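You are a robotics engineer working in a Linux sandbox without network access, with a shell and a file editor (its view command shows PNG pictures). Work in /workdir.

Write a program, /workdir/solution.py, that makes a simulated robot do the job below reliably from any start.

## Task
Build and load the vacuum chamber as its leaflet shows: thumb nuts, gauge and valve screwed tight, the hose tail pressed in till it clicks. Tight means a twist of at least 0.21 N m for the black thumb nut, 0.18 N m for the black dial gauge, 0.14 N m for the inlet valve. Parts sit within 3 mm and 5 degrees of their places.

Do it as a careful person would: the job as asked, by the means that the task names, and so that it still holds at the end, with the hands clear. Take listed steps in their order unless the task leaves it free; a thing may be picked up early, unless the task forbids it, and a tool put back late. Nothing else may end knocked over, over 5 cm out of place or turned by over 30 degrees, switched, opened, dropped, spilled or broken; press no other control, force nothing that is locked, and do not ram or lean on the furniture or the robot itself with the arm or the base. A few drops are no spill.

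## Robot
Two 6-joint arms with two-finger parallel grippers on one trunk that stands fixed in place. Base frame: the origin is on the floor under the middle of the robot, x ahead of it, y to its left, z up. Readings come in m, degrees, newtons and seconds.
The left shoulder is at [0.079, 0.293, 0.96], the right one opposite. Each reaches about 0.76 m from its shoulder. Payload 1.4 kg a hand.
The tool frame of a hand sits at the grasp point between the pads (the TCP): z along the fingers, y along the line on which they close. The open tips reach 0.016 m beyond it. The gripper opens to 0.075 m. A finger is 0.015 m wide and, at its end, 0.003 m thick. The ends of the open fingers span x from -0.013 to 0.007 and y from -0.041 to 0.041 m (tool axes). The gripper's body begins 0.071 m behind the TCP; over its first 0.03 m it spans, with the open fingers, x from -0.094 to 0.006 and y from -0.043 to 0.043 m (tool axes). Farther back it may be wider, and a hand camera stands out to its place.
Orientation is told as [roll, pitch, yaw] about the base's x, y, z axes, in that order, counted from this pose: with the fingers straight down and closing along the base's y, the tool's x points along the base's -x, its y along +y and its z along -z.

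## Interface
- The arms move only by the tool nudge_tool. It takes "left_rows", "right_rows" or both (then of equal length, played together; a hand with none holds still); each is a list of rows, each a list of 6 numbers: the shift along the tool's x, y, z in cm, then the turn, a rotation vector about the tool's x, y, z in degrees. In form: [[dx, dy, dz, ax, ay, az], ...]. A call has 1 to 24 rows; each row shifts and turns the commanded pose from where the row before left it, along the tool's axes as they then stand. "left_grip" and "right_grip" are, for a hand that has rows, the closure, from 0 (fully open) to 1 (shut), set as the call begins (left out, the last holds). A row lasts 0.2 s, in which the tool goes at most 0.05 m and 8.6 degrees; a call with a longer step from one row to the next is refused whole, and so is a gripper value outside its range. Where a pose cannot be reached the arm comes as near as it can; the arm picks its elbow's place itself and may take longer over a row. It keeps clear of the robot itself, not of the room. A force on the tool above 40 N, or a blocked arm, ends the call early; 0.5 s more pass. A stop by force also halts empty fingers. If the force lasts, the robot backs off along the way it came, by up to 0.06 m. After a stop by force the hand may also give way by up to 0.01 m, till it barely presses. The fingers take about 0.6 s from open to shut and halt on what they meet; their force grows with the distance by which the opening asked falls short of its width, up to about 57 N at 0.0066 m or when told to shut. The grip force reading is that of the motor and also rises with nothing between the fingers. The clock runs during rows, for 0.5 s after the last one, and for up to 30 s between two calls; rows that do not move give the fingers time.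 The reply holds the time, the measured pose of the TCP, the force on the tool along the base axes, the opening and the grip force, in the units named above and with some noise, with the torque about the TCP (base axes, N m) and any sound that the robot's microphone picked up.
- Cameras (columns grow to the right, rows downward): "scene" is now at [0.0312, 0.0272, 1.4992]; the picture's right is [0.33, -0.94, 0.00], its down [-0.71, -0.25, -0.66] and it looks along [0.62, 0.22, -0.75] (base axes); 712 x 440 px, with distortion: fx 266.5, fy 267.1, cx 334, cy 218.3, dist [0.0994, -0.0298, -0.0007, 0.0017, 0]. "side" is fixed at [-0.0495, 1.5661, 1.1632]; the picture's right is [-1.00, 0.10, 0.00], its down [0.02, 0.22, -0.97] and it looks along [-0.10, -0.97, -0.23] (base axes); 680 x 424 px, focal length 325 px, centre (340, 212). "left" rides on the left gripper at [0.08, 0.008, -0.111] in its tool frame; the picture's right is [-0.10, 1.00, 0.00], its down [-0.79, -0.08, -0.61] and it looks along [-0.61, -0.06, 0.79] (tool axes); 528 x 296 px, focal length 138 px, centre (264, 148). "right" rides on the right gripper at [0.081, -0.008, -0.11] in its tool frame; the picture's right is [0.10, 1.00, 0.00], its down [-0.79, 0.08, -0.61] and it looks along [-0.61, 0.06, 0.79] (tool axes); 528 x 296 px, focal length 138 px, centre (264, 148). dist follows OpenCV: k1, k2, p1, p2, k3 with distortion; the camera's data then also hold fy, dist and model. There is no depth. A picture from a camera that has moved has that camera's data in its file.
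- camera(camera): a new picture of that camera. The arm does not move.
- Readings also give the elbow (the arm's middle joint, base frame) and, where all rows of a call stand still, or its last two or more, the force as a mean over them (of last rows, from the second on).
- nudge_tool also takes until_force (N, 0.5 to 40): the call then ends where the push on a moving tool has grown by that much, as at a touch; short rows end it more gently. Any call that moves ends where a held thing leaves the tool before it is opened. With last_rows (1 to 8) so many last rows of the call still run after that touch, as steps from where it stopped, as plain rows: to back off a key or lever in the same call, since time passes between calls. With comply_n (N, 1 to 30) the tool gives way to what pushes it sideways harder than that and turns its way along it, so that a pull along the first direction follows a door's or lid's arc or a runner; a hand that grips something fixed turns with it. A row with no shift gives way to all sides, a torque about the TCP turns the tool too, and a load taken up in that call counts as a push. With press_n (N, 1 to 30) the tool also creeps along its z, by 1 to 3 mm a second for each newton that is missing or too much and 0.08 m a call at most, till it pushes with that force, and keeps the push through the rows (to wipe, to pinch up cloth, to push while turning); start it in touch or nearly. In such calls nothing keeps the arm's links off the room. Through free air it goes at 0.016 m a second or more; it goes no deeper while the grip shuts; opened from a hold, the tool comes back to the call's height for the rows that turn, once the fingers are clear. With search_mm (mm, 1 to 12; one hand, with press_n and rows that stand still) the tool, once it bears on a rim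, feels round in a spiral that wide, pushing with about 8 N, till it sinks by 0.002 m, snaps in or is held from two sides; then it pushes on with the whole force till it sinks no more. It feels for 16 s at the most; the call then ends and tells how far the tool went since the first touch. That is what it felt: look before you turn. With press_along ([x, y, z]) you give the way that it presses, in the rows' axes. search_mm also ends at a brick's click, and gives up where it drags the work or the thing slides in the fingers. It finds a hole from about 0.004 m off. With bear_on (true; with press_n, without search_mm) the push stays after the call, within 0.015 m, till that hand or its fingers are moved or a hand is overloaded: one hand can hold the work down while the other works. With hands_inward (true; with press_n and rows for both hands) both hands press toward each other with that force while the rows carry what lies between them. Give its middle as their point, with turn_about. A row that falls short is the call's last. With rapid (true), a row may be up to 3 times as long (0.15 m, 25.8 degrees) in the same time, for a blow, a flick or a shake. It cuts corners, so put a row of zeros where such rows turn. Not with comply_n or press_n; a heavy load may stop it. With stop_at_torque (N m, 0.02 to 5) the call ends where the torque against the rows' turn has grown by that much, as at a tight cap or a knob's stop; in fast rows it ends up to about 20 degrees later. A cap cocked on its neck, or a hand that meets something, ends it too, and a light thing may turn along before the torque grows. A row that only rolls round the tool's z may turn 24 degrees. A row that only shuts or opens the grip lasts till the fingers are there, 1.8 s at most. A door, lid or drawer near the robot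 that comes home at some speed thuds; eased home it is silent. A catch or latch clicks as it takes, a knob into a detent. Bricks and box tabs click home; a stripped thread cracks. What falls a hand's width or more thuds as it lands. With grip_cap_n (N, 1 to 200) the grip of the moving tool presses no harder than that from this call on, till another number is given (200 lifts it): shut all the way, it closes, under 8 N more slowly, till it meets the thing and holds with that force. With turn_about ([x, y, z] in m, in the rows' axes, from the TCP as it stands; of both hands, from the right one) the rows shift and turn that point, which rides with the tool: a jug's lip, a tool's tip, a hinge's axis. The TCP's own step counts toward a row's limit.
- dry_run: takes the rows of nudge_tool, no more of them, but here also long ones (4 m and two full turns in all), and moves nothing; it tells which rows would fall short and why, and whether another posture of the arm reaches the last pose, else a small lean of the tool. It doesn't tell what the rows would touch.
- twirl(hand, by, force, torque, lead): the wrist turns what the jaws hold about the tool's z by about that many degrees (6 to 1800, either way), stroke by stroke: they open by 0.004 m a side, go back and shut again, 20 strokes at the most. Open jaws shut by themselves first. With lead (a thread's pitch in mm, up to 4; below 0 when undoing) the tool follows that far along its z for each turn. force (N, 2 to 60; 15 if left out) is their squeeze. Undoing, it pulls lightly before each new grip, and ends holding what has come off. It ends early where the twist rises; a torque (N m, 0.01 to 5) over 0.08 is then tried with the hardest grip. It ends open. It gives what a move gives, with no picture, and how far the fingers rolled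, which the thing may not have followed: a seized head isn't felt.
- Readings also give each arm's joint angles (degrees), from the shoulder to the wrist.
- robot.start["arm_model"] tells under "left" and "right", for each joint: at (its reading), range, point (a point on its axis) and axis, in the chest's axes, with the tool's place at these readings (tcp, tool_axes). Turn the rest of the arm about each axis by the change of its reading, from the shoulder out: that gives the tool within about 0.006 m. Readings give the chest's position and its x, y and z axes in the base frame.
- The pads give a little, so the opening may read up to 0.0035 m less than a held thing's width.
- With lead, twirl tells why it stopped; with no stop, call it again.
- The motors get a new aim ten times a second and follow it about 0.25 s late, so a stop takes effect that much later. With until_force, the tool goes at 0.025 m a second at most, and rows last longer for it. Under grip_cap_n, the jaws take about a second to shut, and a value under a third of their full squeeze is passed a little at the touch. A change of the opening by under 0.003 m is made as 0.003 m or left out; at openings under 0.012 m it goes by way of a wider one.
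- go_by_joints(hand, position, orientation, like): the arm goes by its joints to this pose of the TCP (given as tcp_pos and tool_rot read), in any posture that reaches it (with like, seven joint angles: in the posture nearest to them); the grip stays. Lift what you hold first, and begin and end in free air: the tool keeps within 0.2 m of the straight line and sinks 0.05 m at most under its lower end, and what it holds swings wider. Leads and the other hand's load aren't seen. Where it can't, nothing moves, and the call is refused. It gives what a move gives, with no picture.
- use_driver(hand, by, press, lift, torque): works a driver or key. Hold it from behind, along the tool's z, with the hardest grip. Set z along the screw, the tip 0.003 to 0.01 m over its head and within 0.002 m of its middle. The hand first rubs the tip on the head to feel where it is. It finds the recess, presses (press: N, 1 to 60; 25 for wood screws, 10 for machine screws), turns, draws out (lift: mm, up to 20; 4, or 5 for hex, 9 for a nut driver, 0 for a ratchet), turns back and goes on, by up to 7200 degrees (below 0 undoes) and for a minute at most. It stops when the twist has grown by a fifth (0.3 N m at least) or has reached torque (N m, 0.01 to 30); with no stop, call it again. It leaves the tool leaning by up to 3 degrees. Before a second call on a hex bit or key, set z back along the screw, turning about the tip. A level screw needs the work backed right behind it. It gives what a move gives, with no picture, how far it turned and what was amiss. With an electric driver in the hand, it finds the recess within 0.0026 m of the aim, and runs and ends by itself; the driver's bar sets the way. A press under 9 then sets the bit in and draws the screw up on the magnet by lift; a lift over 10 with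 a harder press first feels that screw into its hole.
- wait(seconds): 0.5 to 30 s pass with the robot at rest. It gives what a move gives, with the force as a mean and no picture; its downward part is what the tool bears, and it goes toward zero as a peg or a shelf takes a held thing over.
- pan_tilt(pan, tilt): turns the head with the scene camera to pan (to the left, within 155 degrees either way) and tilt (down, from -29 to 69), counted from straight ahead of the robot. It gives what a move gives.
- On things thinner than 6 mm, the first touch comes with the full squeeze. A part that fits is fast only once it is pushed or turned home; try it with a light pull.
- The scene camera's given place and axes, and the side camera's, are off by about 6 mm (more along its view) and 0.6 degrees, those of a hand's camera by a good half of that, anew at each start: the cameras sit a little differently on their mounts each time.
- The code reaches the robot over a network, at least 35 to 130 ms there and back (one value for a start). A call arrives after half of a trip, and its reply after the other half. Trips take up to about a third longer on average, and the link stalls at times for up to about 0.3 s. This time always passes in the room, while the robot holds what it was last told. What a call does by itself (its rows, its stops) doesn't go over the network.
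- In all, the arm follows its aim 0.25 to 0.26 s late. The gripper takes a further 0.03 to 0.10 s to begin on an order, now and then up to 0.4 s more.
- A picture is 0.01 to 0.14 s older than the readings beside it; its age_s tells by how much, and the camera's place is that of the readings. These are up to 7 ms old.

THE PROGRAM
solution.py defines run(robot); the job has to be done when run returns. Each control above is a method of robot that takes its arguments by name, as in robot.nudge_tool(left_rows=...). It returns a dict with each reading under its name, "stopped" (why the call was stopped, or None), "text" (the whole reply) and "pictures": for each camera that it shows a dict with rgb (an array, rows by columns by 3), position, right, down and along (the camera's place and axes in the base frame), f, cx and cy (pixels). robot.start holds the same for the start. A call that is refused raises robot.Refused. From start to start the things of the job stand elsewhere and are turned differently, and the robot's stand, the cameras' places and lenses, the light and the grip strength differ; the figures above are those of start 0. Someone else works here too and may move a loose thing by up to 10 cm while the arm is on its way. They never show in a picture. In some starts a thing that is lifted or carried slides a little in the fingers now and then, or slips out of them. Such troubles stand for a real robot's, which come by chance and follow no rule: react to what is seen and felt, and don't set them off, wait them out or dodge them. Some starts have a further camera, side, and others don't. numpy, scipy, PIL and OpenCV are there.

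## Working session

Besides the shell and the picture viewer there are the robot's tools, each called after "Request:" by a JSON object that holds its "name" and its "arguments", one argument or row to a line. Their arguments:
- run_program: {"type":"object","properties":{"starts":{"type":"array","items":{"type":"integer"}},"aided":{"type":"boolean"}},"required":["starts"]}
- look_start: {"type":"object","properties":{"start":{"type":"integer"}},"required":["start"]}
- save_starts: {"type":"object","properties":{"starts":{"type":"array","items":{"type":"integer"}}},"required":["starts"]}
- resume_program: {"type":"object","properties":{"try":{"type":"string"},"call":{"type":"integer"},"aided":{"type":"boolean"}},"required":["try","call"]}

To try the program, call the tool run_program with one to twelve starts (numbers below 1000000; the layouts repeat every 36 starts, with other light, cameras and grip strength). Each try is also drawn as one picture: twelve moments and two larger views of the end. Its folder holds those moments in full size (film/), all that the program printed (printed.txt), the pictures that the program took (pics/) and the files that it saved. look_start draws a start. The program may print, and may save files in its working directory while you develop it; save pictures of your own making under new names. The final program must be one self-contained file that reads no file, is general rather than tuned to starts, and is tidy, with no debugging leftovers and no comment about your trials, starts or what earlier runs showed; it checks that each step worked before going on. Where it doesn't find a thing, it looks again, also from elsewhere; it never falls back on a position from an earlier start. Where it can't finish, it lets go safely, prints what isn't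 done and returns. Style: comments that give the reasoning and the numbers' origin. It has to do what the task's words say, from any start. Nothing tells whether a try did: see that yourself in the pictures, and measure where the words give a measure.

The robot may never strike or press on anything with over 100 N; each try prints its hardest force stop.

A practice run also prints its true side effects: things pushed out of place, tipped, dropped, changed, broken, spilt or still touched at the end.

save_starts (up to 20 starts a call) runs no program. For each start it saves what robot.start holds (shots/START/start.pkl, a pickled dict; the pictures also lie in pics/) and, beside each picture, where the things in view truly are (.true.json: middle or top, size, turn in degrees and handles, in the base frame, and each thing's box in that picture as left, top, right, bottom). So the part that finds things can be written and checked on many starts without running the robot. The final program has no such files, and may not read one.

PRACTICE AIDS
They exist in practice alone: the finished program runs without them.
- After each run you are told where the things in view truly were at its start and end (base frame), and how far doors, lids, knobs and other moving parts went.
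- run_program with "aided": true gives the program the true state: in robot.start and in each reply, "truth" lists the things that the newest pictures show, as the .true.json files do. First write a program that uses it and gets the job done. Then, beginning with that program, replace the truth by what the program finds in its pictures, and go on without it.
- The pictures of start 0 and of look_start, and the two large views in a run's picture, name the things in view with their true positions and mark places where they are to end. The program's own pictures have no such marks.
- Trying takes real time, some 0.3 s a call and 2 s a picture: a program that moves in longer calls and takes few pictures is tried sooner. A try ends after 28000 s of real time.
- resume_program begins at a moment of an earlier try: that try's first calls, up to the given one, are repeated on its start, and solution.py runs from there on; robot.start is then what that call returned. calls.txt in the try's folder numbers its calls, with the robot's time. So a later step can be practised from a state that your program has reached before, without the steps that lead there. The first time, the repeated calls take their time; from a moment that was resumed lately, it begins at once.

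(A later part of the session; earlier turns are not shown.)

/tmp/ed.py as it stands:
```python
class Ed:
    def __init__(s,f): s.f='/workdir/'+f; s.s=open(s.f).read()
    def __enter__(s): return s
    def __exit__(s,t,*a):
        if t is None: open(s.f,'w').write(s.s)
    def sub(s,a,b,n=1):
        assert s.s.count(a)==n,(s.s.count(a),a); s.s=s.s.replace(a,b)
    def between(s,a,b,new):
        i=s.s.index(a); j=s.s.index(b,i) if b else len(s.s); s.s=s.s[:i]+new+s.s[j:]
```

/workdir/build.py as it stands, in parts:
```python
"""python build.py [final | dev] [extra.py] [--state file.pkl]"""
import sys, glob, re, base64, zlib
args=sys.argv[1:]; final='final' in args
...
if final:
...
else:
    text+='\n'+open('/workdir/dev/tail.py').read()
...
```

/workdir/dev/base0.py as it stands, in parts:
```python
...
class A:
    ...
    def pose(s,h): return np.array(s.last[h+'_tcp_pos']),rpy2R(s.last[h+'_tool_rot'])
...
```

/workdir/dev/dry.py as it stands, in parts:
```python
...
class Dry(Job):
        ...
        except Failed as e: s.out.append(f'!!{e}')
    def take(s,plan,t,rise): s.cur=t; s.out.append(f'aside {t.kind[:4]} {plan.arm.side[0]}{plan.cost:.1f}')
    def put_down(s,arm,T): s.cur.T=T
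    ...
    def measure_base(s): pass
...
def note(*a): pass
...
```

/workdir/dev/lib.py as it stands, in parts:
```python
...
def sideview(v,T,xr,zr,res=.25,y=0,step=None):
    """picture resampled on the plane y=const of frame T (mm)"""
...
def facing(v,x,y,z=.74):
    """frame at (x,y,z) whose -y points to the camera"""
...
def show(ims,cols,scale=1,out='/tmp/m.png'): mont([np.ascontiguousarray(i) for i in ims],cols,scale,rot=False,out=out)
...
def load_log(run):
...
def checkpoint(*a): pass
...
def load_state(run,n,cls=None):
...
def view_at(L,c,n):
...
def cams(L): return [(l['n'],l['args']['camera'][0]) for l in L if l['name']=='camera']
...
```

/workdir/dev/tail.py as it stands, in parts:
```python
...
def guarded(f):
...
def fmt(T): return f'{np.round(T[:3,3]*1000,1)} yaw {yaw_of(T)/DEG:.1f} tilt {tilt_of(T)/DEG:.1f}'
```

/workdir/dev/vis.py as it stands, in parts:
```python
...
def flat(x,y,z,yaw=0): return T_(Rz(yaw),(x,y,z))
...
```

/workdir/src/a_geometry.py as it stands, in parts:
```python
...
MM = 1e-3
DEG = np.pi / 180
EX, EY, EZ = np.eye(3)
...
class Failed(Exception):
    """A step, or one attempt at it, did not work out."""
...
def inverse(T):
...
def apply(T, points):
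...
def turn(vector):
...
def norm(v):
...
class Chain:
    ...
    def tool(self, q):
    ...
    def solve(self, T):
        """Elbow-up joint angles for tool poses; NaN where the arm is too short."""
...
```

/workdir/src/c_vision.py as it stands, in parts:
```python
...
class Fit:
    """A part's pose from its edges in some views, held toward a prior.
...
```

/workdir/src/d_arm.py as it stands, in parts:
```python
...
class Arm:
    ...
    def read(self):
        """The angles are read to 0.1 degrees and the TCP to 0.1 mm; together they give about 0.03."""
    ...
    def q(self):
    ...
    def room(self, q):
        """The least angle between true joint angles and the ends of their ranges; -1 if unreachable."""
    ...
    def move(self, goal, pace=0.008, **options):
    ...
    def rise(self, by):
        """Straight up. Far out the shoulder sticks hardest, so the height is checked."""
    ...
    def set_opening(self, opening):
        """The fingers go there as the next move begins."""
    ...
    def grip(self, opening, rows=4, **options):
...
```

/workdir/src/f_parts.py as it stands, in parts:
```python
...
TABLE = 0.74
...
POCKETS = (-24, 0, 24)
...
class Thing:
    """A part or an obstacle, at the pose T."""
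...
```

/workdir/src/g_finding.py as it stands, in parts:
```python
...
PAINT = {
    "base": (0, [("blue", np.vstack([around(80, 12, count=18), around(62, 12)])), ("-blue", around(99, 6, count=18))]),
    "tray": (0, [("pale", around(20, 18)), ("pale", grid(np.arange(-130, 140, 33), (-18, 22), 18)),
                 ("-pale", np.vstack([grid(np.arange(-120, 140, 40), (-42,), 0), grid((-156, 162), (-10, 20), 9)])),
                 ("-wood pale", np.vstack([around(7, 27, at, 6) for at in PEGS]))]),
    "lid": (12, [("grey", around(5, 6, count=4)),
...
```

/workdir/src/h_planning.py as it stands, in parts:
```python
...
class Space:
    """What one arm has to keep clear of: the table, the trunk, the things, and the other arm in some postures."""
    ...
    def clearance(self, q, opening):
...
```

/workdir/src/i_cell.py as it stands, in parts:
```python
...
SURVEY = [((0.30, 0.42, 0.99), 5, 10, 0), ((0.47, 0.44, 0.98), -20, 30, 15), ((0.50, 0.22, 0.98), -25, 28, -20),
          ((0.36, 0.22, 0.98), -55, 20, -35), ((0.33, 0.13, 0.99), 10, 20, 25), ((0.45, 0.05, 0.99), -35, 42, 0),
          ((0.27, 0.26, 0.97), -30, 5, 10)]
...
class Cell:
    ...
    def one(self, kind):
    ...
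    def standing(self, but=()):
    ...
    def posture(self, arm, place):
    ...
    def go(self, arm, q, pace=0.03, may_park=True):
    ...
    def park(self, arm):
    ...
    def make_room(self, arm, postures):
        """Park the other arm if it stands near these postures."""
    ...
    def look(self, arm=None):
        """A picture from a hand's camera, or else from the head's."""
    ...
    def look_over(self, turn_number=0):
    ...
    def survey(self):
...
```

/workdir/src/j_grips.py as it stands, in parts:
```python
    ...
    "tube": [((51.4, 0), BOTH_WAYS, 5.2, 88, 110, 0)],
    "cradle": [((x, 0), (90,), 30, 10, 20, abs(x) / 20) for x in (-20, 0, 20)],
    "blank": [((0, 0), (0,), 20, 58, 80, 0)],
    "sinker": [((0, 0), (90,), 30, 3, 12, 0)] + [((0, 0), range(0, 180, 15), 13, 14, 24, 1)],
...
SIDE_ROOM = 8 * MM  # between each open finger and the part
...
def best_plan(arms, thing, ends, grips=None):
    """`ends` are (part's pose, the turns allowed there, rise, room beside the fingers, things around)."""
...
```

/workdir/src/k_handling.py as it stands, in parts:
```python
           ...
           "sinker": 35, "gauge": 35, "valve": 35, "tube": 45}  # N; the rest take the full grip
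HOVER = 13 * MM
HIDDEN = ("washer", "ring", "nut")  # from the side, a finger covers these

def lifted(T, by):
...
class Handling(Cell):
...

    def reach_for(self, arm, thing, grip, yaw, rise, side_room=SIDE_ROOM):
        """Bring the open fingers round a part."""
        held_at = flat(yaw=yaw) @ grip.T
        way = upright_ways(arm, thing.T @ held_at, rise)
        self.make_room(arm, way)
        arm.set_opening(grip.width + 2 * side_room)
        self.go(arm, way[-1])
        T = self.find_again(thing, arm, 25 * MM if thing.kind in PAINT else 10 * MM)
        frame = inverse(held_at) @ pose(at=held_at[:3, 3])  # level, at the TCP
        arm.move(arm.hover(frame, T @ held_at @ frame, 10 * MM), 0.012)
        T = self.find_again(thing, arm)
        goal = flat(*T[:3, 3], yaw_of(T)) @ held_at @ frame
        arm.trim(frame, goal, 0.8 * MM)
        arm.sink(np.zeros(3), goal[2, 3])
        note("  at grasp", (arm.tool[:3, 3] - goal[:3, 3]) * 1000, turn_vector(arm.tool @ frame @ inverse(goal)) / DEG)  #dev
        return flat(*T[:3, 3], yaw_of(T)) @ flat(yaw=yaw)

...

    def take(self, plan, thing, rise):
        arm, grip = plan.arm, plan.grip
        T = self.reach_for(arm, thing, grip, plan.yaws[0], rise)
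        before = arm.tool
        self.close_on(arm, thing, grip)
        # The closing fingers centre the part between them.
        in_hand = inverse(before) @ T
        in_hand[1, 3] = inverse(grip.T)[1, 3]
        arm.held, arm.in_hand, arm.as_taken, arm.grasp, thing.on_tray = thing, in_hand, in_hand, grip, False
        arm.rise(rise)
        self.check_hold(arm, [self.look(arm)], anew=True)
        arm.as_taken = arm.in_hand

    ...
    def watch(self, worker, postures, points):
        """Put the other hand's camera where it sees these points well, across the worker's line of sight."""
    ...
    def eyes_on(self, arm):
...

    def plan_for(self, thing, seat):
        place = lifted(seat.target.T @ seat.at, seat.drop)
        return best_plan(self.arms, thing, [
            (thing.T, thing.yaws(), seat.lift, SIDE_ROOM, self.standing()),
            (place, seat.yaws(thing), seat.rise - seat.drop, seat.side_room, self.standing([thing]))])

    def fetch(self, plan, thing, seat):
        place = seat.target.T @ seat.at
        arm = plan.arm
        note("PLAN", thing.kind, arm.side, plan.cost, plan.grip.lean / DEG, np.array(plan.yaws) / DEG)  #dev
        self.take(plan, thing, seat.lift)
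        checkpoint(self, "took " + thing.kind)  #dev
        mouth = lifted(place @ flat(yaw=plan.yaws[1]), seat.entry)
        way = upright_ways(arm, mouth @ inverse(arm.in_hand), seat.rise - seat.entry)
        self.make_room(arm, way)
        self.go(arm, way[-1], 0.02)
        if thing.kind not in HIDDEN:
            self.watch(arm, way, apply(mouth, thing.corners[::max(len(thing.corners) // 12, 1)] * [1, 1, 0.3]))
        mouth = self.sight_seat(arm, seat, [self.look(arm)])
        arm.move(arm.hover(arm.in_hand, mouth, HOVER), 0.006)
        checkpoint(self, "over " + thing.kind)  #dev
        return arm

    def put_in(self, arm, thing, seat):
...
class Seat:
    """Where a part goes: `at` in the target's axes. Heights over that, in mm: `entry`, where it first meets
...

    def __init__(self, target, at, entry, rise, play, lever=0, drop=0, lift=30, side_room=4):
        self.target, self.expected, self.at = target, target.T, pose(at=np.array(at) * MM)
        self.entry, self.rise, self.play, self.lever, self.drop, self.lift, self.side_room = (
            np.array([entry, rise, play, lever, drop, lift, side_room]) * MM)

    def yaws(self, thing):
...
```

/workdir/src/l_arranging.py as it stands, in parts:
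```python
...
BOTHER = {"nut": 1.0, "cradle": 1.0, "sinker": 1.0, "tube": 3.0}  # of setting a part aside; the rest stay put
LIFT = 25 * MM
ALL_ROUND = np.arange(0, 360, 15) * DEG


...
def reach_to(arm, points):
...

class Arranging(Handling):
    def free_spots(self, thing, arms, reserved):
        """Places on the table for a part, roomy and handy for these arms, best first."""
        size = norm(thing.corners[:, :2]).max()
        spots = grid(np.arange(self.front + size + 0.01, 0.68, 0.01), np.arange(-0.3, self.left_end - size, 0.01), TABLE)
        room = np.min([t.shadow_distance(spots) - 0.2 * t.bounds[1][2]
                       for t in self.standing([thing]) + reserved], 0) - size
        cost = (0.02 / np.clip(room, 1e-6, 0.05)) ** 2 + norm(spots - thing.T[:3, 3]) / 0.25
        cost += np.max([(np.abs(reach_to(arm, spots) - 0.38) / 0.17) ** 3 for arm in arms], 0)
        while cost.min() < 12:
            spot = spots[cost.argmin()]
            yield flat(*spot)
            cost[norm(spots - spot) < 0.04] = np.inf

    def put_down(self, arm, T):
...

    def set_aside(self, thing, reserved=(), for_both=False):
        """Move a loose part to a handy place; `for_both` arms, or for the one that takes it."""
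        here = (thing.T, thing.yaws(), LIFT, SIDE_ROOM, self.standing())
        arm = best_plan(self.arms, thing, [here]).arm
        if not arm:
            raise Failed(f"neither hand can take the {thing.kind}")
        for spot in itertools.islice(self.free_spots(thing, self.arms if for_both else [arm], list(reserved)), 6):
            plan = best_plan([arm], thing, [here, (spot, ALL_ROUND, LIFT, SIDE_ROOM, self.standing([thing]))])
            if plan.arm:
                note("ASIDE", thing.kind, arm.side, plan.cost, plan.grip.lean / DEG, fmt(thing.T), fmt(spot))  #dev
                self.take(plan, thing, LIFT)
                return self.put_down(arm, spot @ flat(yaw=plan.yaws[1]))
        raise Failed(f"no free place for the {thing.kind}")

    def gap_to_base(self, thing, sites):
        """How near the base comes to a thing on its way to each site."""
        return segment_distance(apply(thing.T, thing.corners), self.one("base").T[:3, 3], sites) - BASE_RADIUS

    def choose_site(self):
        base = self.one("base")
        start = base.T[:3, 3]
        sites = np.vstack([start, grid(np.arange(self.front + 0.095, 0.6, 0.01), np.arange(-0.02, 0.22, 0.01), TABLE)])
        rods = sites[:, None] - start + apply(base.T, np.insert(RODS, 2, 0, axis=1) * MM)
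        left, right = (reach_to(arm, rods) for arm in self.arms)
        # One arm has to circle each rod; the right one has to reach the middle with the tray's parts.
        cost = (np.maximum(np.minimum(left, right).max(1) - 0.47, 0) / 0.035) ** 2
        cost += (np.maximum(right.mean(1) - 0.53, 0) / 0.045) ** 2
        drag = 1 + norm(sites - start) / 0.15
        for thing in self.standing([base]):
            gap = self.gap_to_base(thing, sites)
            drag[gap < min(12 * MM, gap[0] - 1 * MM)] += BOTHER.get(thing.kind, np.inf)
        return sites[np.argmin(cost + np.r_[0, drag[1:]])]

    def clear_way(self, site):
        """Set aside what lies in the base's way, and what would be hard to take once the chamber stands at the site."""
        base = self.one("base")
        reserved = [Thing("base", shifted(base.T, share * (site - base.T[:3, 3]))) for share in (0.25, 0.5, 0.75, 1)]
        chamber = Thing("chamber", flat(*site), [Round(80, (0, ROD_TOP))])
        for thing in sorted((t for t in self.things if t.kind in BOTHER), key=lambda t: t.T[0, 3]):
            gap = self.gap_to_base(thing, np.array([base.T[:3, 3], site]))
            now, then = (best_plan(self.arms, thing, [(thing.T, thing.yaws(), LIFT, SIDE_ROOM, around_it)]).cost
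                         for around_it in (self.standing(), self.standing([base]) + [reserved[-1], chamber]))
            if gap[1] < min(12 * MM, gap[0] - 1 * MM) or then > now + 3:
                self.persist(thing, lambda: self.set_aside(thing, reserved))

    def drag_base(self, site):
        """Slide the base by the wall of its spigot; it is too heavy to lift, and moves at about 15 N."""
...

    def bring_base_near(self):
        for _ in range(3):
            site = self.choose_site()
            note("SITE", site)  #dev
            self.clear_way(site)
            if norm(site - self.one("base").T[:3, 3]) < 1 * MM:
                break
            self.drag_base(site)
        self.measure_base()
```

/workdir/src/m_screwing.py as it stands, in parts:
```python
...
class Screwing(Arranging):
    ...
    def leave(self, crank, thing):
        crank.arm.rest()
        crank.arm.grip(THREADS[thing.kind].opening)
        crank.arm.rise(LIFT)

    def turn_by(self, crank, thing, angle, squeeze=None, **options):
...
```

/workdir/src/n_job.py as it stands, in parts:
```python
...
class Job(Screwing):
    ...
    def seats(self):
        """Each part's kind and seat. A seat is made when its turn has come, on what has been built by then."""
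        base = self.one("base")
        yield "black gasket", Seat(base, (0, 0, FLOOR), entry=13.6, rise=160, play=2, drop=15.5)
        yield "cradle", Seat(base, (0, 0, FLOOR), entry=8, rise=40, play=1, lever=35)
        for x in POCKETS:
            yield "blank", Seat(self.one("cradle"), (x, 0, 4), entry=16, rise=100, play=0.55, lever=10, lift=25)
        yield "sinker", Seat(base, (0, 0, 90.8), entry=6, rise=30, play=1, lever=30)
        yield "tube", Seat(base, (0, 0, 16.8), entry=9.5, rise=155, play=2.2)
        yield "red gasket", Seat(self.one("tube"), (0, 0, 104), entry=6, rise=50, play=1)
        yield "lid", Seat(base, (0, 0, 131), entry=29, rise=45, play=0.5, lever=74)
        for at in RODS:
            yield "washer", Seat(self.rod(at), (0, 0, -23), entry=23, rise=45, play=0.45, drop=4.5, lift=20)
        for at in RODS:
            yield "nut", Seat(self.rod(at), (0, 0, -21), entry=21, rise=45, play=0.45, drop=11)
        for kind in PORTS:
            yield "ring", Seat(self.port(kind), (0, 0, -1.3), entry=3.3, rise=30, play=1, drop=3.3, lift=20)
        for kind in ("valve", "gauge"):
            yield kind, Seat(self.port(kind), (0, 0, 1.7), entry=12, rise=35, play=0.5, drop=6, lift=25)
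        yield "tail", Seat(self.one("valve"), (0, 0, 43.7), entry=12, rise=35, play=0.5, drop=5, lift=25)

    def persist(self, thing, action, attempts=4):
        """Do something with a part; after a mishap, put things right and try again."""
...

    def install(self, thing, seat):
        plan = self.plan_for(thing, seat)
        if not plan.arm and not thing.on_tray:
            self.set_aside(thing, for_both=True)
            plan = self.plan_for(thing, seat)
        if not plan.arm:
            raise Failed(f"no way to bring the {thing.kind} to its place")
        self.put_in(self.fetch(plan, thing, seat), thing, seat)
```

```bash
cd /workdir && python - <<'E'
exec(open('dev/ed.py').read())
with Ed('src/j_grips.py') as e:
    e.sub('''    "cradle": [((x, 0), (90,), 30, 10, 20, abs(x) / 20) for x in (-20, 0, 20)],
    "blank": [((0, 0), (0,), 20, 58, 80, 0)],''','''    "cradle": [((x, 0), (90,), 30, 10, 20, (x / 20) ** 2) for x in (-31, -20, 0, 20, 31)] + [
        ((x, 0), (0,), 2.4, 15.5, 20, 5) for x in (-36.3, 36.3)],
    "blank": [((0, 0), (0,), 20, 58, 80, 0), ((0, 0), (0,), 20, 66, 80, 1)],''')
with Ed('src/k_handling.py') as e:
    e.between('    def plan_for(self, thing, seat):','    def fetch(','''    def on_table(self, thing, T=None):
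        """The end of a plan at which a part stands now, or would stand at T."""
        around_it = self.standing() if T is None else self.standing([thing]) + [Thing(thing.kind, T)]
        return thing.T if T is None else T, thing.yaws(), LIFT, SIDE_ROOM, around_it

    def in_seat(self, thing, seat):
        return (lifted(seat.target.T @ seat.at, seat.drop), seat.yaws(thing), seat.rise - seat.drop, seat.side_room,
                self.standing([thing]))

''')
    e.sub("self.take(plan, thing, seat.lift)","self.take(plan, thing)")
    e.sub("    def take(self, plan, thing, rise):","    def take(self, plan, thing):")
    e.sub("plan.yaws[0], rise)","plan.yaws[0])")
    e.sub("        arm.rise(rise)\n        self.check_hold","        arm.rise(LIFT)\n        self.check_hold")
    e.sub("grip, yaw, rise, side_room=SIDE_ROOM","grip, yaw, rise=LIFT, side_room=SIDE_ROOM")
    e.sub("HOVER = 13 * MM\n","LIFT, HOVER = 26 * MM, 13 * MM\n")
    e.sub("drop=0, lift=30, side_room=4","drop=0, side_room=4")
    e.sub("self.drop, self.lift, self.side_room","self.drop, self.side_room")
    e.sub("drop, lift, side_room]","drop, side_room]")
with Ed('src/l_arranging.py') as e:
    e.sub("LIFT = 25 * MM\nALL_ROUND = np.arange(0, 360, 15) * DEG\n","")
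    e.between("    def set_aside(","    def gap_to_base",'''    def set_aside(self, thing, reserved=(), onward=()):
        """Move a loose part to a free place, from where it is easy to take on to the `onward` end."""
        here, moves = self.on_table(thing), []
        arm = best_plan(self.arms, thing, [here]).arm
        if not arm:
            raise Failed(f"neither hand can take the {thing.kind}")
        arms = [arm] + [best_plan(self.arms, thing, [end]).arm or arm for end in onward]
        for spot in itertools.islice(self.free_spots(thing, arms, list(reserved)), 6):
            for yaw in np.arange(0, 360 / (thing.symmetry or 360), 30) * DEG:
                there = self.on_table(thing, spot @ flat(yaw=yaw))
                plan = best_plan([arm], thing, [here, there])
                if plan.arm:
                    moves.append((plan.cost + best_plan(self.arms, thing, [there, *onward]).cost, plan, there[0]))
            cost, plan, T = min(moves, key=lambda move: move[0], default=(np.inf, None, None))
            if cost < np.inf:
                note("ASIDE", thing.kind, arm.side, plan.cost, plan.grip.lean / DEG, fmt(thing.T), fmt(T))  #dev
                self.take(plan, thing)
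                return self.put_down(arm, T @ flat(yaw=plan.yaws[1]))
        raise Failed(f"no free place for the {thing.kind}")

''')
    e.sub("""        while cost.min() < 12:
            spot = spots[cost.argmin()]
            yield flat(*spot)
            cost[norm(spots - spot) < 0.04] = np.inf
""","""        return (flat(*spot) for _, spot in cheapest(spots, np.where(room > 6 * MM, cost, np.inf), 0.04))
""")
    e.sub("class Arranging(Handling):",'''def cheapest(places, costs, apart):
    """Costs and places, the cheapest first, no two nearer than `apart`."""
    costs = costs.copy()
    while costs.min() < np.inf:
        place = places[costs.argmin()]
        yield costs.min(), place
        costs[norm(places - place) < apart] = np.inf


class Arranging(Handling):''')
    e.sub("""    def choose_site(self):
        base""","""    def sites(self):
        \"\"\"Places for the base with their costs, the cheapest first.\"\"\"
        base""")
    e.sub("        return sites[np.argmin(cost + np.r_[0, drag[1:]])]","        return cheapest(sites, cost + np.r_[0, drag[1:]], 0.025)")
    e.sub("[(thing.T, thing.yaws(), LIFT, SIDE_ROOM, around_it)]","[(*self.on_table(thing)[:4], around_it)]")
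    e.sub("""            if gap[1] < min(12 * MM, gap[0] - 1 * MM) or then > now + 3:
                self.persist(thing, lambda: self.set_aside(thing, reserved))
""","""            if gap[1] < min(12 * MM, gap[0] - 1 * MM) or then > now + 3:
                self.persist(thing, lambda: self.set_aside(thing, reserved))
""")
    e.between("\n    def bring_base_near",None,"")
with Ed('src/n_job.py') as e:
    e.s=e.s.replace(", lift=25","").replace(", lift=20","")
    e.sub("""        for x in POCKETS:
            yield "blank", Seat(self.one("cradle"), (x, 0, 4),""","""        cradle = self.one("cradle")
        for x in sorted(POCKETS, key=lambda x: -reach_to(self.arms[1], apply(cradle.T, x * MM * EX))):
            yield "blank", Seat(cradle, (x, 0, 4),""")
    e.between("    def install(self",None,'''    def loading_cost(self, site):
        """How tight it would be between the rods, for the cradle and the blanks, with the base at a site."""
        trial, cost = copy.copy(self), 0
        trial.things = [Thing("base", pose(self.one("base").T[:3, :3], site))]
        for kind, seat in itertools.islice(trial.seats(), 1, 5):
            part = Thing(kind, seat.target.T @ seat.at)
            arm = min(self.arms, key=lambda arm: reach_to(arm, self.one(kind).T[:3, 3]))
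            cost += min(best_plan([arm], part, [trial.in_seat(part, seat)]).cost, 8)
            trial.things.append(part)
        return cost / 2

    def bring_base_near(self):
        base = self.one("base")
        site = min(itertools.islice(self.sites(), 12), key=lambda site: site[0] + self.loading_cost(site[1]))[1]
        note("SITE", site)  #dev
        for _ in range(3):
            self.clear_way(site)
            if norm(site - base.T[:3, 3]) > 15 * MM:
                self.drag_base(site)
        self.measure_base()

    def install(self, thing, seat):
        plan = best_plan(self.arms, thing, [self.on_table(thing), self.in_seat(thing, seat)])
        if not plan.arm or plan.grip.cost > 4:
            self.set_aside(thing, onward=[self.in_seat(thing, seat)])
            plan = best_plan(self.arms, thing, [self.on_table(thing), self.in_seat(thing, seat)])
        if not plan.arm:
            raise Failed(f"no way to bring the {thing.kind} to its place")
        self.put_in(self.fetch(plan, thing, seat), thing, seat)
''')
with Ed('dev/dry.py') as e: e.sub("def take(s,plan,t,rise)","def take(s,plan,t)")
E
cat > dev/dryall.sh <<'E'
cd /workdir
(OMP_NUM_THREADS=1 python dev/dry.py /tmp/a.png $(seq 0 11) > /tmp/a.txt 2>&1 &  OMP_NUM_THREADS=1 python dev/dry.py /tmp/b.png $(seq 12 23) > /tmp/b.txt 2>&1; wait); cat /tmp/a.txt /tmp/b.txt | sed -E 's/ (was|rin|tai|tub|red|sin|lid)[LR][012]//g; s/ nut[LR][012]//g; s/ val[LR][012]/ v/; s/ gau[LR][0123]/ g/'
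E
bash dev/dryall.sh
```

```text
0 drag l lean47 c1.8 [0.4  0.08] blaL2 craL3 blaR2 blaR1 blaR3(l170)(l210)(l220) v(l160) g(l200) 12s
1 drag l lean47 c1.8 [0.39 0.06] blaL2 craL3 blaR2 blaR1 blaR2(l160)(l210)(l220) v(l160) g(l200) 16s
2 aside sink l0.9 aside nut l0.4 drag l lean47 c2.2 [0.46 0.09] blaL2 craL3 blaR2 blaR6 blaR4 aside lid r2.3 lidR3(l150)(l160)(l220) v(l160) g(l140) 13s
3 aside nut l0.5 aside nut r0.5 drag r lean52 c2.6 [ 0.46 -0.02] blaL2 craL3 blaR2 blaR1 blaR2(r130)(l220)(r220) v(r140) g(l140) 15s
4 drag l lean47 c1.4 [0.42 0.04] blaL2 craL3 blaR2 blaR1 blaR2(l150)(l220)(r210) v(l150) g(l160) 17s
5 aside nut r0.5 drag l lean47 c1.4 [ 0.41 -0.02] blaL2 aside crad r2.4 craR3 blaR1 blaR1 blaR2(r150)(l220)(r220) v(r170) g(l150) 16s
6 drag r lean47 c2.0 [0.42 0.06] blaL2 craL4 blaR2 blaR1 blaR2(l150)(l210)(l200) v(l150) g(l200) 14s
7 aside nut l0.5 aside nut l0.5 drag l lean47 c1.4 [0.45 0.08] blaL2 craL3 blaR2 blaR2 blaR4(l140)(l220)(l220) v(l140) g(l160) 13s
8 aside nut l0.5 aside nut l0.5 drag l lean36 c1.7 [0.46 0.07] blaL2 craL4 blaR2 blaR2 blaR4 nutL5(l140)(l220)(l200) v(l140) g(l150) 13s
9 drag l lean47 c1.1 [0.38 0.06] blaL2 craL5 blaR2 blaR1 blaR2(l230) !!neither hand can take the nut(l220) v(l210) g(l210) 17s
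10 aside nut l0.7 aside nut l0.8 drag r lean47 c2.4 [0.41 0.08] blaL2 craL3 blaR2 blaR1 blaR3(l220) nutR3(l220)(l160) v(l160) g(l210) 15s
11 aside sink l0.9 aside nut r0.4 drag l lean12 c1.6 [ 0.44 -0.02] blaL2 craL3 blaR2 blaR1 blaR2(r220)(r160)(l150) v(l150) g(r150) 17s
12 aside nut l1.0 drag l lean47 c1.5 [0.47 0.11] blaL2 craL4 blaR3 aside blan r1.5 blaL7 blaR4(l140)(l220)(l210) v(l140) g(l150) 12s
13 aside nut l0.6 drag l lean47 c2.1 [0.46 0.11] aside crad l12.7 blaL2 craL3 blaR2 blaR9 blaR4 !!neither hand can take the red gasket(l140)(l220)(l200) v(l150) g(l160) 11s
14 aside sink l0.6 aside nut r0.7 drag l lean47 c1.8 [0.42 0.1 ] blaL2 craL3 blaR2 blaR2 blaR4 lidR3(l200)(l220)(l210) v(l220) g(l160) 17s
15 aside nut r0.4 drag l lean36 c1.0 [0.41 0.11] blaL2 craL3 blaR1 blaR1 blaR3(l170)(l210)(l220) v(l230) g(l210) 14s
16 aside nut r0.4 drag r lean47 c1.8 [0.4  0.08] blaL2 craL3 blaR2 blaR1 blaR2(l160)(l210)(l220) v(l170) g(l200) 17s
17 aside sink l0.6 drag r lean47 c1.6 [0.4  0.04] blaL2 craL3 blaR2 blaR1 blaR2(l150)(l210)(l200) v(l150) g(l210) 13s
18 drag r lean47 c2.4 [0.41 0.02] blaL2 aside crad l3.0 craR3 blaR2 blaR1 blaR2(r160)(l210)(l220) v(l150) g(l150) 18s
19 aside sink l1.5 drag l lean47 c2.0 [0.45 0.03] blaL2 craL3 blaR2 blaR1 blaR3(l130)(l220)(r200) v(l140) g(l150) 14s
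20 aside nut r0.4 aside nut l0.6 drag l lean47 c2.4 [ 0.37 -0.02] blaL2 craL3 blaR2 blaR1 blaR2(r160)(l220) nutL3(r210) v(r200) g(l170) 21s
21 drag l lean12 c0.9 [0.41 0.  ] blaL2 craL3 blaR2 blaR1 blaR2(l220)(r160)(l160) v(l150) g(r150) 13s
22 aside nut r0.4 drag l lean47 c1.8 [0.41 0.1 ] blaL2 craL4 blaR2 blaR2 blaR3(l160)(l210)(l220) v(l170) g(l200) 13s
23 aside nut r0.5 drag l lean47 c1.8 [0.42 0.07] blaL2 aside crad l9.4 craL4 blaR2 blaR1 blaR2(l150)(l210)(l210) v(l150) g(l210) 14s
```

```bash
cd /workdir && mkdir -p backups && cp -r src backups/033 && cat > dev/t8.py <<'E'
def _t(robot):
    c=Job(robot); c.survey(); checkpoint(c,'survey'); rnd=np.random.default_rng(int(c.one('base').T[0,3]*1e4)); base=c.one('base')
    for kind in ('valve','gauge','tail','blank','washer','ring','nut','cradle','sinker','red gasket','lid','tube'):
        t=c.one(kind)
        try:
            def f():
                plan=best_plan(c.arms,t,[c.on_table(t)])
                if not plan.arm: raise Failed('no plan')
                note('PLAN',kind,plan.arm.side,plan.cost,plan.grip.lean/DEG); c.take(plan,t); return plan.arm
            arm=c.persist(t,f,2) if kind in PAINT else f()
            def carry(p):
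                out=p-arm.chain.root; T=arm.tool@arm.in_hand; o=T[:3,3]-arm.chain.root
                for d in (0,.3,-.3,.6,-.6,1,-1):
                    G=pose(turn((np.arctan2(out[1],out[0])-np.arctan2(o[1],o[0])+d)*EZ)@T[:3,:3],p); q=arm.chain.solve(G@inverse(arm.in_hand))
                    if arm.room(q)>3*DEG and Space(arm,c.standing()).clearance(q,arm.opening)>.01: c.make_room(arm,q[None]); c.go(arm,q,.02); return G
            if kind in('valve','gauge','tail'):
                G=carry(np.array([.33,0,.93])); c.watch(arm,np.array([arm.q]),apply(G,t.corners[::5]*[1,1,.3])); checkpoint(c,'shown '+kind); c.eyes_on(arm)
                c.watch(arm,np.array([arm.q]),apply(G,np.array([[0,0,-.012],[0,0,-.004],[.006,0,-.002],[-.006,0,-.002]]))); c.eyes_on(arm)
            for spot in itertools.islice(c.free_spots(t,[arm],[]),rnd.integers(1,4),12):
                h=rnd.uniform(.03,.17)
                if carry(spot[:3,3]+h*EZ) is not None: break
            t.T=arm.tool@arm.in_hand; note('DROP',kind,fmt(t.T)); arm.held=None; arm.grip(arm.opening+.007,8); arm.rise(.02)
        except Failed as e:
            note('FAILED',e)
            for a in c.arms: a.held=None
        t.T=flat(*t.T[:2,3],TABLE); checkpoint(c,'dropped '+kind)
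        try:
            c.look(arm); c.look_over()
        except Failed as e: note('FAILED',e)
    checkpoint(c,'all dropped')
    for arm in c.arms:
        arm.set_opening(.075)
        for place in SURVEY: c.go(arm,c.posture(arm,place),.035); c.look(arm)
        c.park(arm)
run=guarded(_t)
E
python build.py dev/t8.py
```

```text
2510 lines
```

Request:
{"name": "run_program", "arguments": {
  "starts": [1,4,6,9,14,16],
  "aided": true
}}

```text
start 1: the program ran to its end; ended at 600 s after 294 calls; force stops 0; side effects: vc valve on the floor; picture: runs/033_start1/film.png
truly, at the start (base frame, m): chamber base middle [0.426, 0.148, 0.82], turned -89.0 degrees; flat black gasket middle [0.334, 0.484, 0.754], turned -85.0 degrees; red rim gasket middle [0.6, 0.456, 0.745], turned 88.0 degrees; clear chamber tube middle [0.5, 0.309, 0.795], turned -91.0 degrees; white blank cradle middle [0.575, 0.138, 0.75], turned 177.0 degrees; steel sinker weight middle [0.275, 0.343, 0.752], turned 21.0 degrees; chamber lid middle [0.511, -0.138, 0.76], turned -91.0 degrees; maple pen blank middle [0.374, -0.221, 0.785], turned -95.0 degrees; maple pen blank middle [0.37, -0.266, 0.785], turned -95.0 degrees; maple pen blank middle [0.366, -0.311, 0.785], turned -95.0 degrees; wide steel washer middle [0.322, -0.066, 0.767], turned -95.0 degrees; wide steel washer middle [0.317, -0.122, 0.767], turned -95.0 degrees; wide steel washer middle [0.312, -0.178, 0.767], turned -95.0 degrees; blue sealing ring middle [0.307, -0.233, 0.767], turned -95.0 degrees; blue sealing ring middle [0.302, -0.289, 0.767], turned -95.0 degrees; black thumb nut middle [0.551, -0.003, 0.747], turned -97.0 degrees
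truly, at the end (base frame, m): chamber base middle [0.426, 0.148, 0.82], turned -89.0 degrees; flat black gasket middle [0.334, 0.484, 0.754], turned -85.0 degrees; red rim gasket middle [0.579, 0.455, 0.745], turned 88.0 degrees; clear chamber tube middle [0.491, 0.359, 0.795], turned -85.0 degrees; white blank cradle middle [0.655, -0.205, 0.75], turned 148.0 degrees; steel sinker weight middle [0.293, 0.328, 0.752], turned 0.0 degrees; chamber lid middle [0.527, -0.148, 0.76], turned -92.0 degrees; maple pen blank middle [0.237, -0.1, 0.78], turned -60.0 degrees; maple pen blank middle [0.37, -0.266, 0.785], turned -95.0 degrees; maple pen blank middle [0.366, -0.311, 0.785], turned -95.0 degrees; wide steel washer middle [0.391, 0.0, 0.741], turned -83.0 degrees; wide steel washer middle [0.317, -0.122, 0.767], turned -95.0 degrees; wide steel washer middle [0.312, -0.178, 0.767], turned -95.0 degrees; blue sealing ring middle [0.469, -0.008, 0.741], turned -66.0 degrees; blue sealing ring middle [0.302, -0.289, 0.767], turned -95.0 degrees; black thumb nut middle [0.551, -0.003, 0.747], turned -97.0 degrees

start 4: the program ran to its end; ended at 586 s after 297 calls; force stops 0; side effects: none; picture: runs/033_start4/film.png
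truly, at the start (base frame, m): chamber base middle [0.479, 0.066, 0.82], turned -90.0 degrees; flat black gasket middle [0.373, 0.428, 0.754], turned -88.0 degrees; red rim gasket middle [0.621, 0.46, 0.745], turned 112.0 degrees; clear chamber tube middle [0.576, 0.284, 0.795], turned 72.0 degrees; white blank cradle middle [0.417, 0.221, 0.75], turned 128.0 degrees; steel sinker weight middle [0.332, 0.151, 0.752], turned 0.0 degrees; chamber lid middle [0.569, -0.176, 0.76], turned -88.0 degrees; maple pen blank middle [0.436, -0.24, 0.785], turned -91.0 degrees; maple pen blank middle [0.435, -0.285, 0.785], turned -91.0 degrees; maple pen blank middle [0.434, -0.33, 0.785], turned -91.0 degrees; wide steel washer middle [0.373, -0.088, 0.767], turned -91.0 degrees; wide steel washer middle [0.372, -0.144, 0.767], turned -91.0 degrees; wide steel washer middle [0.37, -0.2, 0.767], turned -91.0 degrees; blue sealing ring middle [0.369, -0.256, 0.767], turned -91.0 degrees; blue sealing ring middle [0.368, -0.312, 0.767], turned -91.0 degrees; black thumb nut middle [0.401, 0.299, 0.747], turned 62.0 degrees
truly, at the end (base frame, m): chamber base middle [0.479, 0.066, 0.82], turned -90.0 degrees; flat black gasket middle [0.373, 0.428, 0.754], turned -88.0 degrees; red rim gasket middle [0.575, 0.448, 0.745], turned 113.0 degrees; clear chamber tube middle [0.587, 0.327, 0.795], turned 65.0 degrees; white blank cradle middle [0.31, 0.282, 0.75], turned 143.0 degrees; steel sinker weight middle [0.352, 0.198, 0.752], turned 10.0 degrees; chamber lid middle [0.555, -0.179, 0.76], turned -91.0 degrees; maple pen blank middle [0.318, -0.18, 0.76], turned 179.0 degrees; maple pen blank middle [0.435, -0.285, 0.785], turned -91.0 degrees; maple pen blank middle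 [0.434, -0.33, 0.785], turned -91.0 degrees; wide steel washer middle [0.285, -0.042, 0.741], turned -96.0 degrees; wide steel washer middle [0.371, -0.144, 0.767], turned -91.0 degrees; wide steel washer middle [0.37, -0.2, 0.767], turned -91.0 degrees; blue sealing ring middle [0.281, 0.067, 0.741], turned -41.0 degrees; blue sealing ring middle [0.368, -0.312, 0.767], turned -91.0 degrees; black thumb nut middle [0.401, 0.299, 0.747], turned 62.0 degrees

start 6: the program ran to its end; ended at 606 s after 305 calls; force stops 0; side effects: vc gauge on the floor; picture: runs/033_start6/film.png
truly, at the start (base frame, m): chamber base middle [0.552, 0.057, 0.82], turned -88.0 degrees; flat black gasket middle [0.43, 0.413, 0.754], turned -75.0 degrees; red rim gasket middle [0.704, 0.379, 0.745], turned -173.0 degrees; clear chamber tube middle [0.643, 0.232, 0.795], turned 91.0 degrees; white blank cradle middle [0.533, 0.249, 0.75], turned 71.0 degrees; steel sinker weight middle [0.36, 0.281, 0.752], turned -99.0 degrees; chamber lid middle [0.62, -0.193, 0.76], turned -108.0 degrees; maple pen blank middle [0.466, -0.293, 0.785], turned -84.0 degrees; maple pen blank middle [0.471, -0.338, 0.785], turned -84.0 degrees; maple pen blank middle [0.476, -0.383, 0.785], turned -84.0 degrees; wide steel washer middle [0.384, -0.152, 0.767], turned -84.0 degrees; wide steel washer middle [0.39, -0.207, 0.767], turned -84.0 degrees; wide steel washer middle [0.396, -0.263, 0.767], turned -84.0 degrees; blue sealing ring middle [0.403, -0.319, 0.767], turned -84.0 degrees; blue sealing ring middle [0.409, -0.374, 0.767], turned -84.0 degrees; black thumb nut middle [0.405, 0.174, 0.747], turned 133.0 degrees
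truly, at the end (base frame, m): chamber base middle [0.552, 0.057, 0.82], turned -88.0 degrees; flat black gasket middle [0.43, 0.413, 0.754], turned -75.0 degrees; red rim gasket middle [0.701, 0.405, 0.745], turned -174.0 degrees; clear chamber tube middle [0.628, 0.295, 0.795], turned 76.0 degrees; white blank cradle middle [0.486, 0.255, 0.755], turned 77.0 degrees; steel sinker weight middle [0.37, 0.256, 0.752], turned -93.0 degrees; chamber lid middle [0.684, -0.196, 0.756], turned -130.0 degrees; maple pen blank middle [0.433, -0.054, 0.78], turned -50.0 degrees; maple pen blank middle [0.471, -0.338, 0.785], turned -84.0 degrees; maple pen blank middle [0.476, -0.383, 0.785], turned -84.0 degrees; wide steel washer middle [0.516, -0.108, 0.741], turned -105.0 degrees; wide steel washer middle [0.39, -0.207, 0.767], turned -84.0 degrees; wide steel washer middle [0.396, -0.263, 0.767], turned -84.0 degrees; blue sealing ring middle [0.318, -0.257, 0.741], turned -115.0 degrees; blue sealing ring middle [0.409, -0.374, 0.767], turned -84.0 degrees; black thumb nut middle [0.488, 0.182, 0.747], turned -114.0 degrees

start 9: the program ran to its end; ended at 635 s after 308 calls; force stops 0; side effects: none; picture: runs/033_start9/film.png
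truly, at the start (base frame, m): chamber base middle [0.493, 0.124, 0.82], turned -94.0 degrees; flat black gasket middle [0.389, 0.496, 0.754], turned -85.0 degrees; red rim gasket middle [0.583, 0.507, 0.745], turned 89.0 degrees; clear chamber tube middle [0.552, 0.371, 0.795], turned -94.0 degrees; white blank cradle middle [0.329, 0.352, 0.75], turned -17.0 degrees; steel sinker weight middle [0.319, 0.254, 0.752], turned -106.0 degrees; chamber lid middle [0.56, -0.084, 0.76], turned -72.0 degrees; maple pen blank middle [0.387, -0.224, 0.785], turned -84.0 degrees; maple pen blank middle [0.391, -0.269, 0.785], turned -84.0 degrees; maple pen blank middle [0.396, -0.314, 0.785], turned -84.0 degrees; wide steel washer middle [0.305, -0.082, 0.767], turned -84.0 degrees; wide steel washer middle [0.311, -0.137, 0.767], turned -84.0 degrees; wide steel washer middle [0.317, -0.193, 0.767], turned -84.0 degrees; blue sealing ring middle [0.323, -0.249, 0.767], turned -84.0 degrees; blue sealing ring middle [0.328, -0.304, 0.767], turned -84.0 degrees; black thumb nut middle [0.386, 0.279, 0.747], turned -132.0 degrees
truly, at the end (base frame, m): chamber base middle [0.493, 0.124, 0.82], turned -94.0 degrees; flat black gasket middle [0.389, 0.496, 0.754], turned -85.0 degrees; red rim gasket middle [0.585, 0.511, 0.745], turned 90.0 degrees; clear chamber tube middle [0.649, 0.337, 0.795], turned -147.0 degrees; white blank cradle middle [0.264, 0.359, 0.75], turned -29.0 degrees; steel sinker weight middle [0.454, 0.289, 0.752], turned -96.0 degrees; chamber lid middle [0.545, -0.09, 0.76], turned -71.0 degrees; maple pen blank middle [0.467, -0.248, 0.78], turned -94.0 degrees; maple pen blank middle [0.391, -0.268, 0.785], turned -84.0 degrees; maple pen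 blank middle [0.396, -0.313, 0.785], turned -84.0 degrees; wide steel washer middle [0.375, 0.002, 0.741], turned -69.0 degrees; wide steel washer middle [0.311, -0.137, 0.767], turned -84.0 degrees; wide steel washer middle [0.317, -0.193, 0.767], turned -84.0 degrees; blue sealing ring middle [0.436, -0.114, 0.741], turned -39.0 degrees; blue sealing ring middle [0.328, -0.304, 0.767], turned -84.0 degrees; black thumb nut middle [0.386, 0.279, 0.747], turned -132.0 degrees

start 14: the program ran to its end; ended at 600 s after 294 calls; force stops 0; side effects: none; picture: runs/033_start14/film.png
truly, at the start (base frame, m): chamber base middle [0.482, 0.129, 0.82], turned -179.0 degrees; flat black gasket middle [0.35, 0.462, 0.754], turned -95.0 degrees; red rim gasket middle [0.656, 0.472, 0.745], turned 103.0 degrees; clear chamber tube middle [0.567, 0.324, 0.795], turned -174.0 degrees; white blank cradle middle [0.337, 0.307, 0.75], turned -47.0 degrees; steel sinker weight middle [0.32, 0.099, 0.752], turned 167.0 degrees; chamber lid middle [0.59, -0.152, 0.76], turned -90.0 degrees; maple pen blank middle [0.441, -0.179, 0.785], turned -90.0 degrees; maple pen blank middle [0.441, -0.224, 0.785], turned -90.0 degrees; maple pen blank middle [0.441, -0.269, 0.785], turned -90.0 degrees; wide steel washer middle [0.374, -0.03, 0.767], turned -90.0 degrees; wide steel washer middle [0.374, -0.086, 0.767], turned -90.0 degrees; wide steel washer middle [0.375, -0.142, 0.767], turned -90.0 degrees; blue sealing ring middle [0.375, -0.198, 0.767], turned -90.0 degrees; blue sealing ring middle [0.375, -0.254, 0.767], turned -90.0 degrees; black thumb nut middle [0.3, 0.0, 0.747], turned -129.0 degrees
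truly, at the end (base frame, m): chamber base middle [0.482, 0.129, 0.82], turned -179.0 degrees; flat black gasket middle [0.35, 0.462, 0.754], turned -95.0 degrees; red rim gasket middle [0.636, 0.515, 0.745], turned 89.0 degrees; clear chamber tube middle [0.464, 0.316, 0.795], turned -157.0 degrees; white blank cradle middle [0.401, 0.286, 0.75], turned -54.0 degrees; steel sinker weight middle [0.306, 0.147, 0.752], turned 174.0 degrees; chamber lid middle [0.614, -0.115, 0.76], turned -89.0 degrees; maple pen blank middle [0.302, -0.227, 0.78], turned -90.0 degrees; maple pen blank middle [0.441, -0.224, 0.785], turned -89.0 degrees; maple pen blank middle [0.441, -0.269, 0.785], turned -89.0 degrees; wide steel washer middle [0.286, 0.053, 0.741], turned -91.0 degrees; wide steel washer middle [0.374, -0.086, 0.767], turned -90.0 degrees; wide steel washer middle [0.374, -0.142, 0.767], turned -90.0 degrees; blue sealing ring middle [0.331, 0.041, 0.741], turned -56.0 degrees; blue sealing ring middle [0.375, -0.254, 0.767], turned -89.0 degrees; black thumb nut middle [0.3, 0.0, 0.747], turned -129.0 degrees

start 16: the program ran to its end; ended at 605 s after 299 calls; force stops 0; side effects: none; picture: runs/033_start16/film.png
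truly, at the start (base frame, m): chamber base middle [0.48, 0.07, 0.82], turned -90.0 degrees; flat black gasket middle [0.356, 0.419, 0.754], turned -88.0 degrees; red rim gasket middle [0.621, 0.426, 0.745], turned 175.0 degrees; clear chamber tube middle [0.573, 0.255, 0.795], turned 89.0 degrees; white blank cradle middle [0.43, 0.218, 0.75], turned -65.0 degrees; steel sinker weight middle [0.319, 0.239, 0.752], turned 61.0 degrees; chamber lid middle [0.566, -0.175, 0.76], turned -90.0 degrees; maple pen blank middle [0.404, -0.287, 0.785], turned -93.0 degrees; maple pen blank middle [0.401, -0.332, 0.785], turned -93.0 degrees; maple pen blank middle [0.399, -0.377, 0.785], turned -93.0 degrees; wide steel washer middle [0.345, -0.134, 0.767], turned -93.0 degrees; wide steel washer middle [0.342, -0.19, 0.767], turned -93.0 degrees; wide steel washer middle [0.339, -0.246, 0.767], turned -93.0 degrees; blue sealing ring middle [0.337, -0.302, 0.767], turned -93.0 degrees; blue sealing ring middle [0.334, -0.358, 0.767], turned -93.0 degrees; black thumb nut middle [0.503, -0.063, 0.747], turned 6.0 degrees
truly, at the end (base frame, m):
```

```bash
cd /workdir; for s in 1 4 6 9 14 16; do echo "== $s"; grep -E "FAILED|DROP|located|left the tool|Error|^ *[0-9]+ wall" runs/033_start$s/notes.txt | sed -E 's/ yaw.*//; s/ +/ /g' | cut -c1-110 | tr '\n' ';'; echo; done
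python - <<'E'
exec(open('dev/lib.py').read())
import re
ims=[]
for s in (1,4,9,14):
    r=f'033_start{s}'; L=load_log(r)
    for n,kind in re.findall(r'(\d+) CHECKPOINT shown (\w+)',open(f'runs/{r}/notes.txt').read()):
        c=load_state(r,int(n)); arm=[a for a in c.arms if a.held][0]; ns=[m for m,_ in cams(L) if m>int(n)][:4]
        v=view_at(L,c,ns[3]); T=arm.tool@arm.in_hand
        f=Fit([v],arm.held.solids[:-1],T,(4,4,4,1,1,1),reaches=(6,4,3,2,1.5,1.5))
        ims.append(sideview(v,facing(v,*f.T[:3,3]),(-30,30),(-28,46),.25))
ims=[ims[i*3+j] for j in range(3) for i in range(4)]
show(ims,4)
E
```

```text
== 1
 53 DROP valve [287.7 29.8 860.7]; 77 DROP gauge [ 540. -270.3 907.1]; 88 FAILED the tail is not where it was; 103 DROP blank [238.4 -99.4 820.6]; 121 DROP washer [392.1 -0.5 845.4]; 142 DROP ring [473.1 -9. 881.8]; 162 DROP nut [235.6 71.1 849.5]; 184 DROP cradle [ 652.6 -211. 859.1]; 200 DROP sinker [294.8 330.4 875.1]; 219 DROP red gasket [580.7 460.3 802.7]; 239 DROP lid [ 513.8 -148.9 822.9]; 258 DROP tube [495.9 340. 820.4]; 294 wall 908.64 cpu 46.41;
== 4
 55 DROP valve [ 560.5 -301.9 830.7]; 82 DROP gauge [303.6 -99.8 849.2]; 92 FAILED the tail is not where it was; 106 DROP blank [ 288.1 -179.5 796.5]; 129 DROP washer [285. -40.5 817.3]; 146 DROP ring [283.8 70.2 862.2]; 169 DROP nut [327.9 49.7 774.3]; 184 DROP cradle [314.4 289.2 872. ]; 203 DROP sinker [355.8 201.3 827.3]; 222 DROP red gasket [583.7 460.4 871.7]; 240 DROP lid [ 559.8 -175. 773.3]; 261 DROP tube [578.7 248.3 806.5]; 297 wall 902.27 cpu 42.90;
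== 6
 55 DROP valve [348.3 29.9 892. ]; 82 DROP gauge [380.6 100. 900.4]; 83 FAILED out of the right arm's reach; 93 FAILED the tail is not where it was; 108 DROP blank [426.6 -58.7 789.9]; 127 DROP washer [ 522.8 -108.4 899.5]; 144 DROP ring [ 330.7 -260.2 907.4]; 166 DROP nut [404.9 1.8 856. ]; 191 DROP cradle [496.6 232.2 816.3]; 209 DROP sinker [364.4 251.1 795.5]; 220 FAILED the red gasket is not where it was; 227 located red gasket [697.7 385.5 740. ]; 232 FAILED the red gasket is not where it was; 232 FAILED the red gasket is not where it was; 252 DROP lid [ 644.9 -179.1 868.5]; 253 FAILED out of the right arm's reach; 269 DROP tube [624.7 250.9 854.3]; 305 wall 894.86 cpu 43.39;
== 9
 54 DROP valve [ 530.6 -252.8 800.4]; 84 DROP gauge [423.7 372.4 784.6]; 95 FAILED the tail is not where it was; 110 DROP blank [ 468.1 -249.8 812.4]; 129 DROP washer [374.7 -0.3 778.9]; 146 DROP ring [ 444.3 -109.3 889.6]; 165 DROP nut [287.5 151.8 804.6]; 174 FAILED the cradle is not where it was; 181 located cradle [268.2 362.9 740. ]; 193 DROP cradle [269.6 362.8 770.1]; 210 DROP sinker [455.2 290.2 854.5]; 230 DROP red gasket [585.5 509.6 813.2]; 253 DROP lid [546.1 -90.1 773.6]; 272 DROP tube [629.5 299.2 799.1]; 308 wall 974.06 cpu 44.81;
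== 14
 57 DROP valve [ 302.2 -150.5 878.6]; 86 DROP gauge [502.5 470.3 794.7]; 97 FAILED the tail is not where it was; 113 DROP blank [ 299.5 -230.3 900.3]; 131 DROP washer [287. 50.2 814.3]; 146 DROP ring [333.3 40.7 829. ]; 166 DROP nut [289.7 221.4 797.8]; 167 FAILED out of the right arm's reach; 181 DROP cradle [404.6 289.1 771.9]; 199 DROP sinker [312.9 147.7 904.8]; 220 DROP red gasket [656.6 509.6 815.5]; 239 DROP lid [ 607.5 -117.5 788.3]; 259 DROP tube [571.1 370.2 885.8]; 260 FAILED out of the left arm's reach; 294 wall 1095.08 cpu 43.88;
== 16
 52 DROP valve [ 530.6 -300.8 778.5]; 76 DROP gauge [391.6 -60.3 771.3]; 86 FAILED the tail is not where it was; 102 DROP blank [326.1 19.6 830.2]; 126 DROP washer [ 283.2 -138.1 840. ]; 143 DROP ring [281.4 -58.9 905.1]; 161 DROP nut [287.6 150.4 800.7]; 181 DROP cradle [494.8 412.1 847.1]; 206 DROP sinker [ 628.5 -301.1 777.4]; 226 DROP red gasket [623.4 420.3 818.8]; 244 DROP lid [ 541.9 -178.7 865.3]; 263 DROP tube [465.8 300.6 785.8]; 299 wall 929.46 cpu 43.72;Traceback (most recent call last):
  File "<stdin>", line 11, in <module>
IndexError: list index out of range
```

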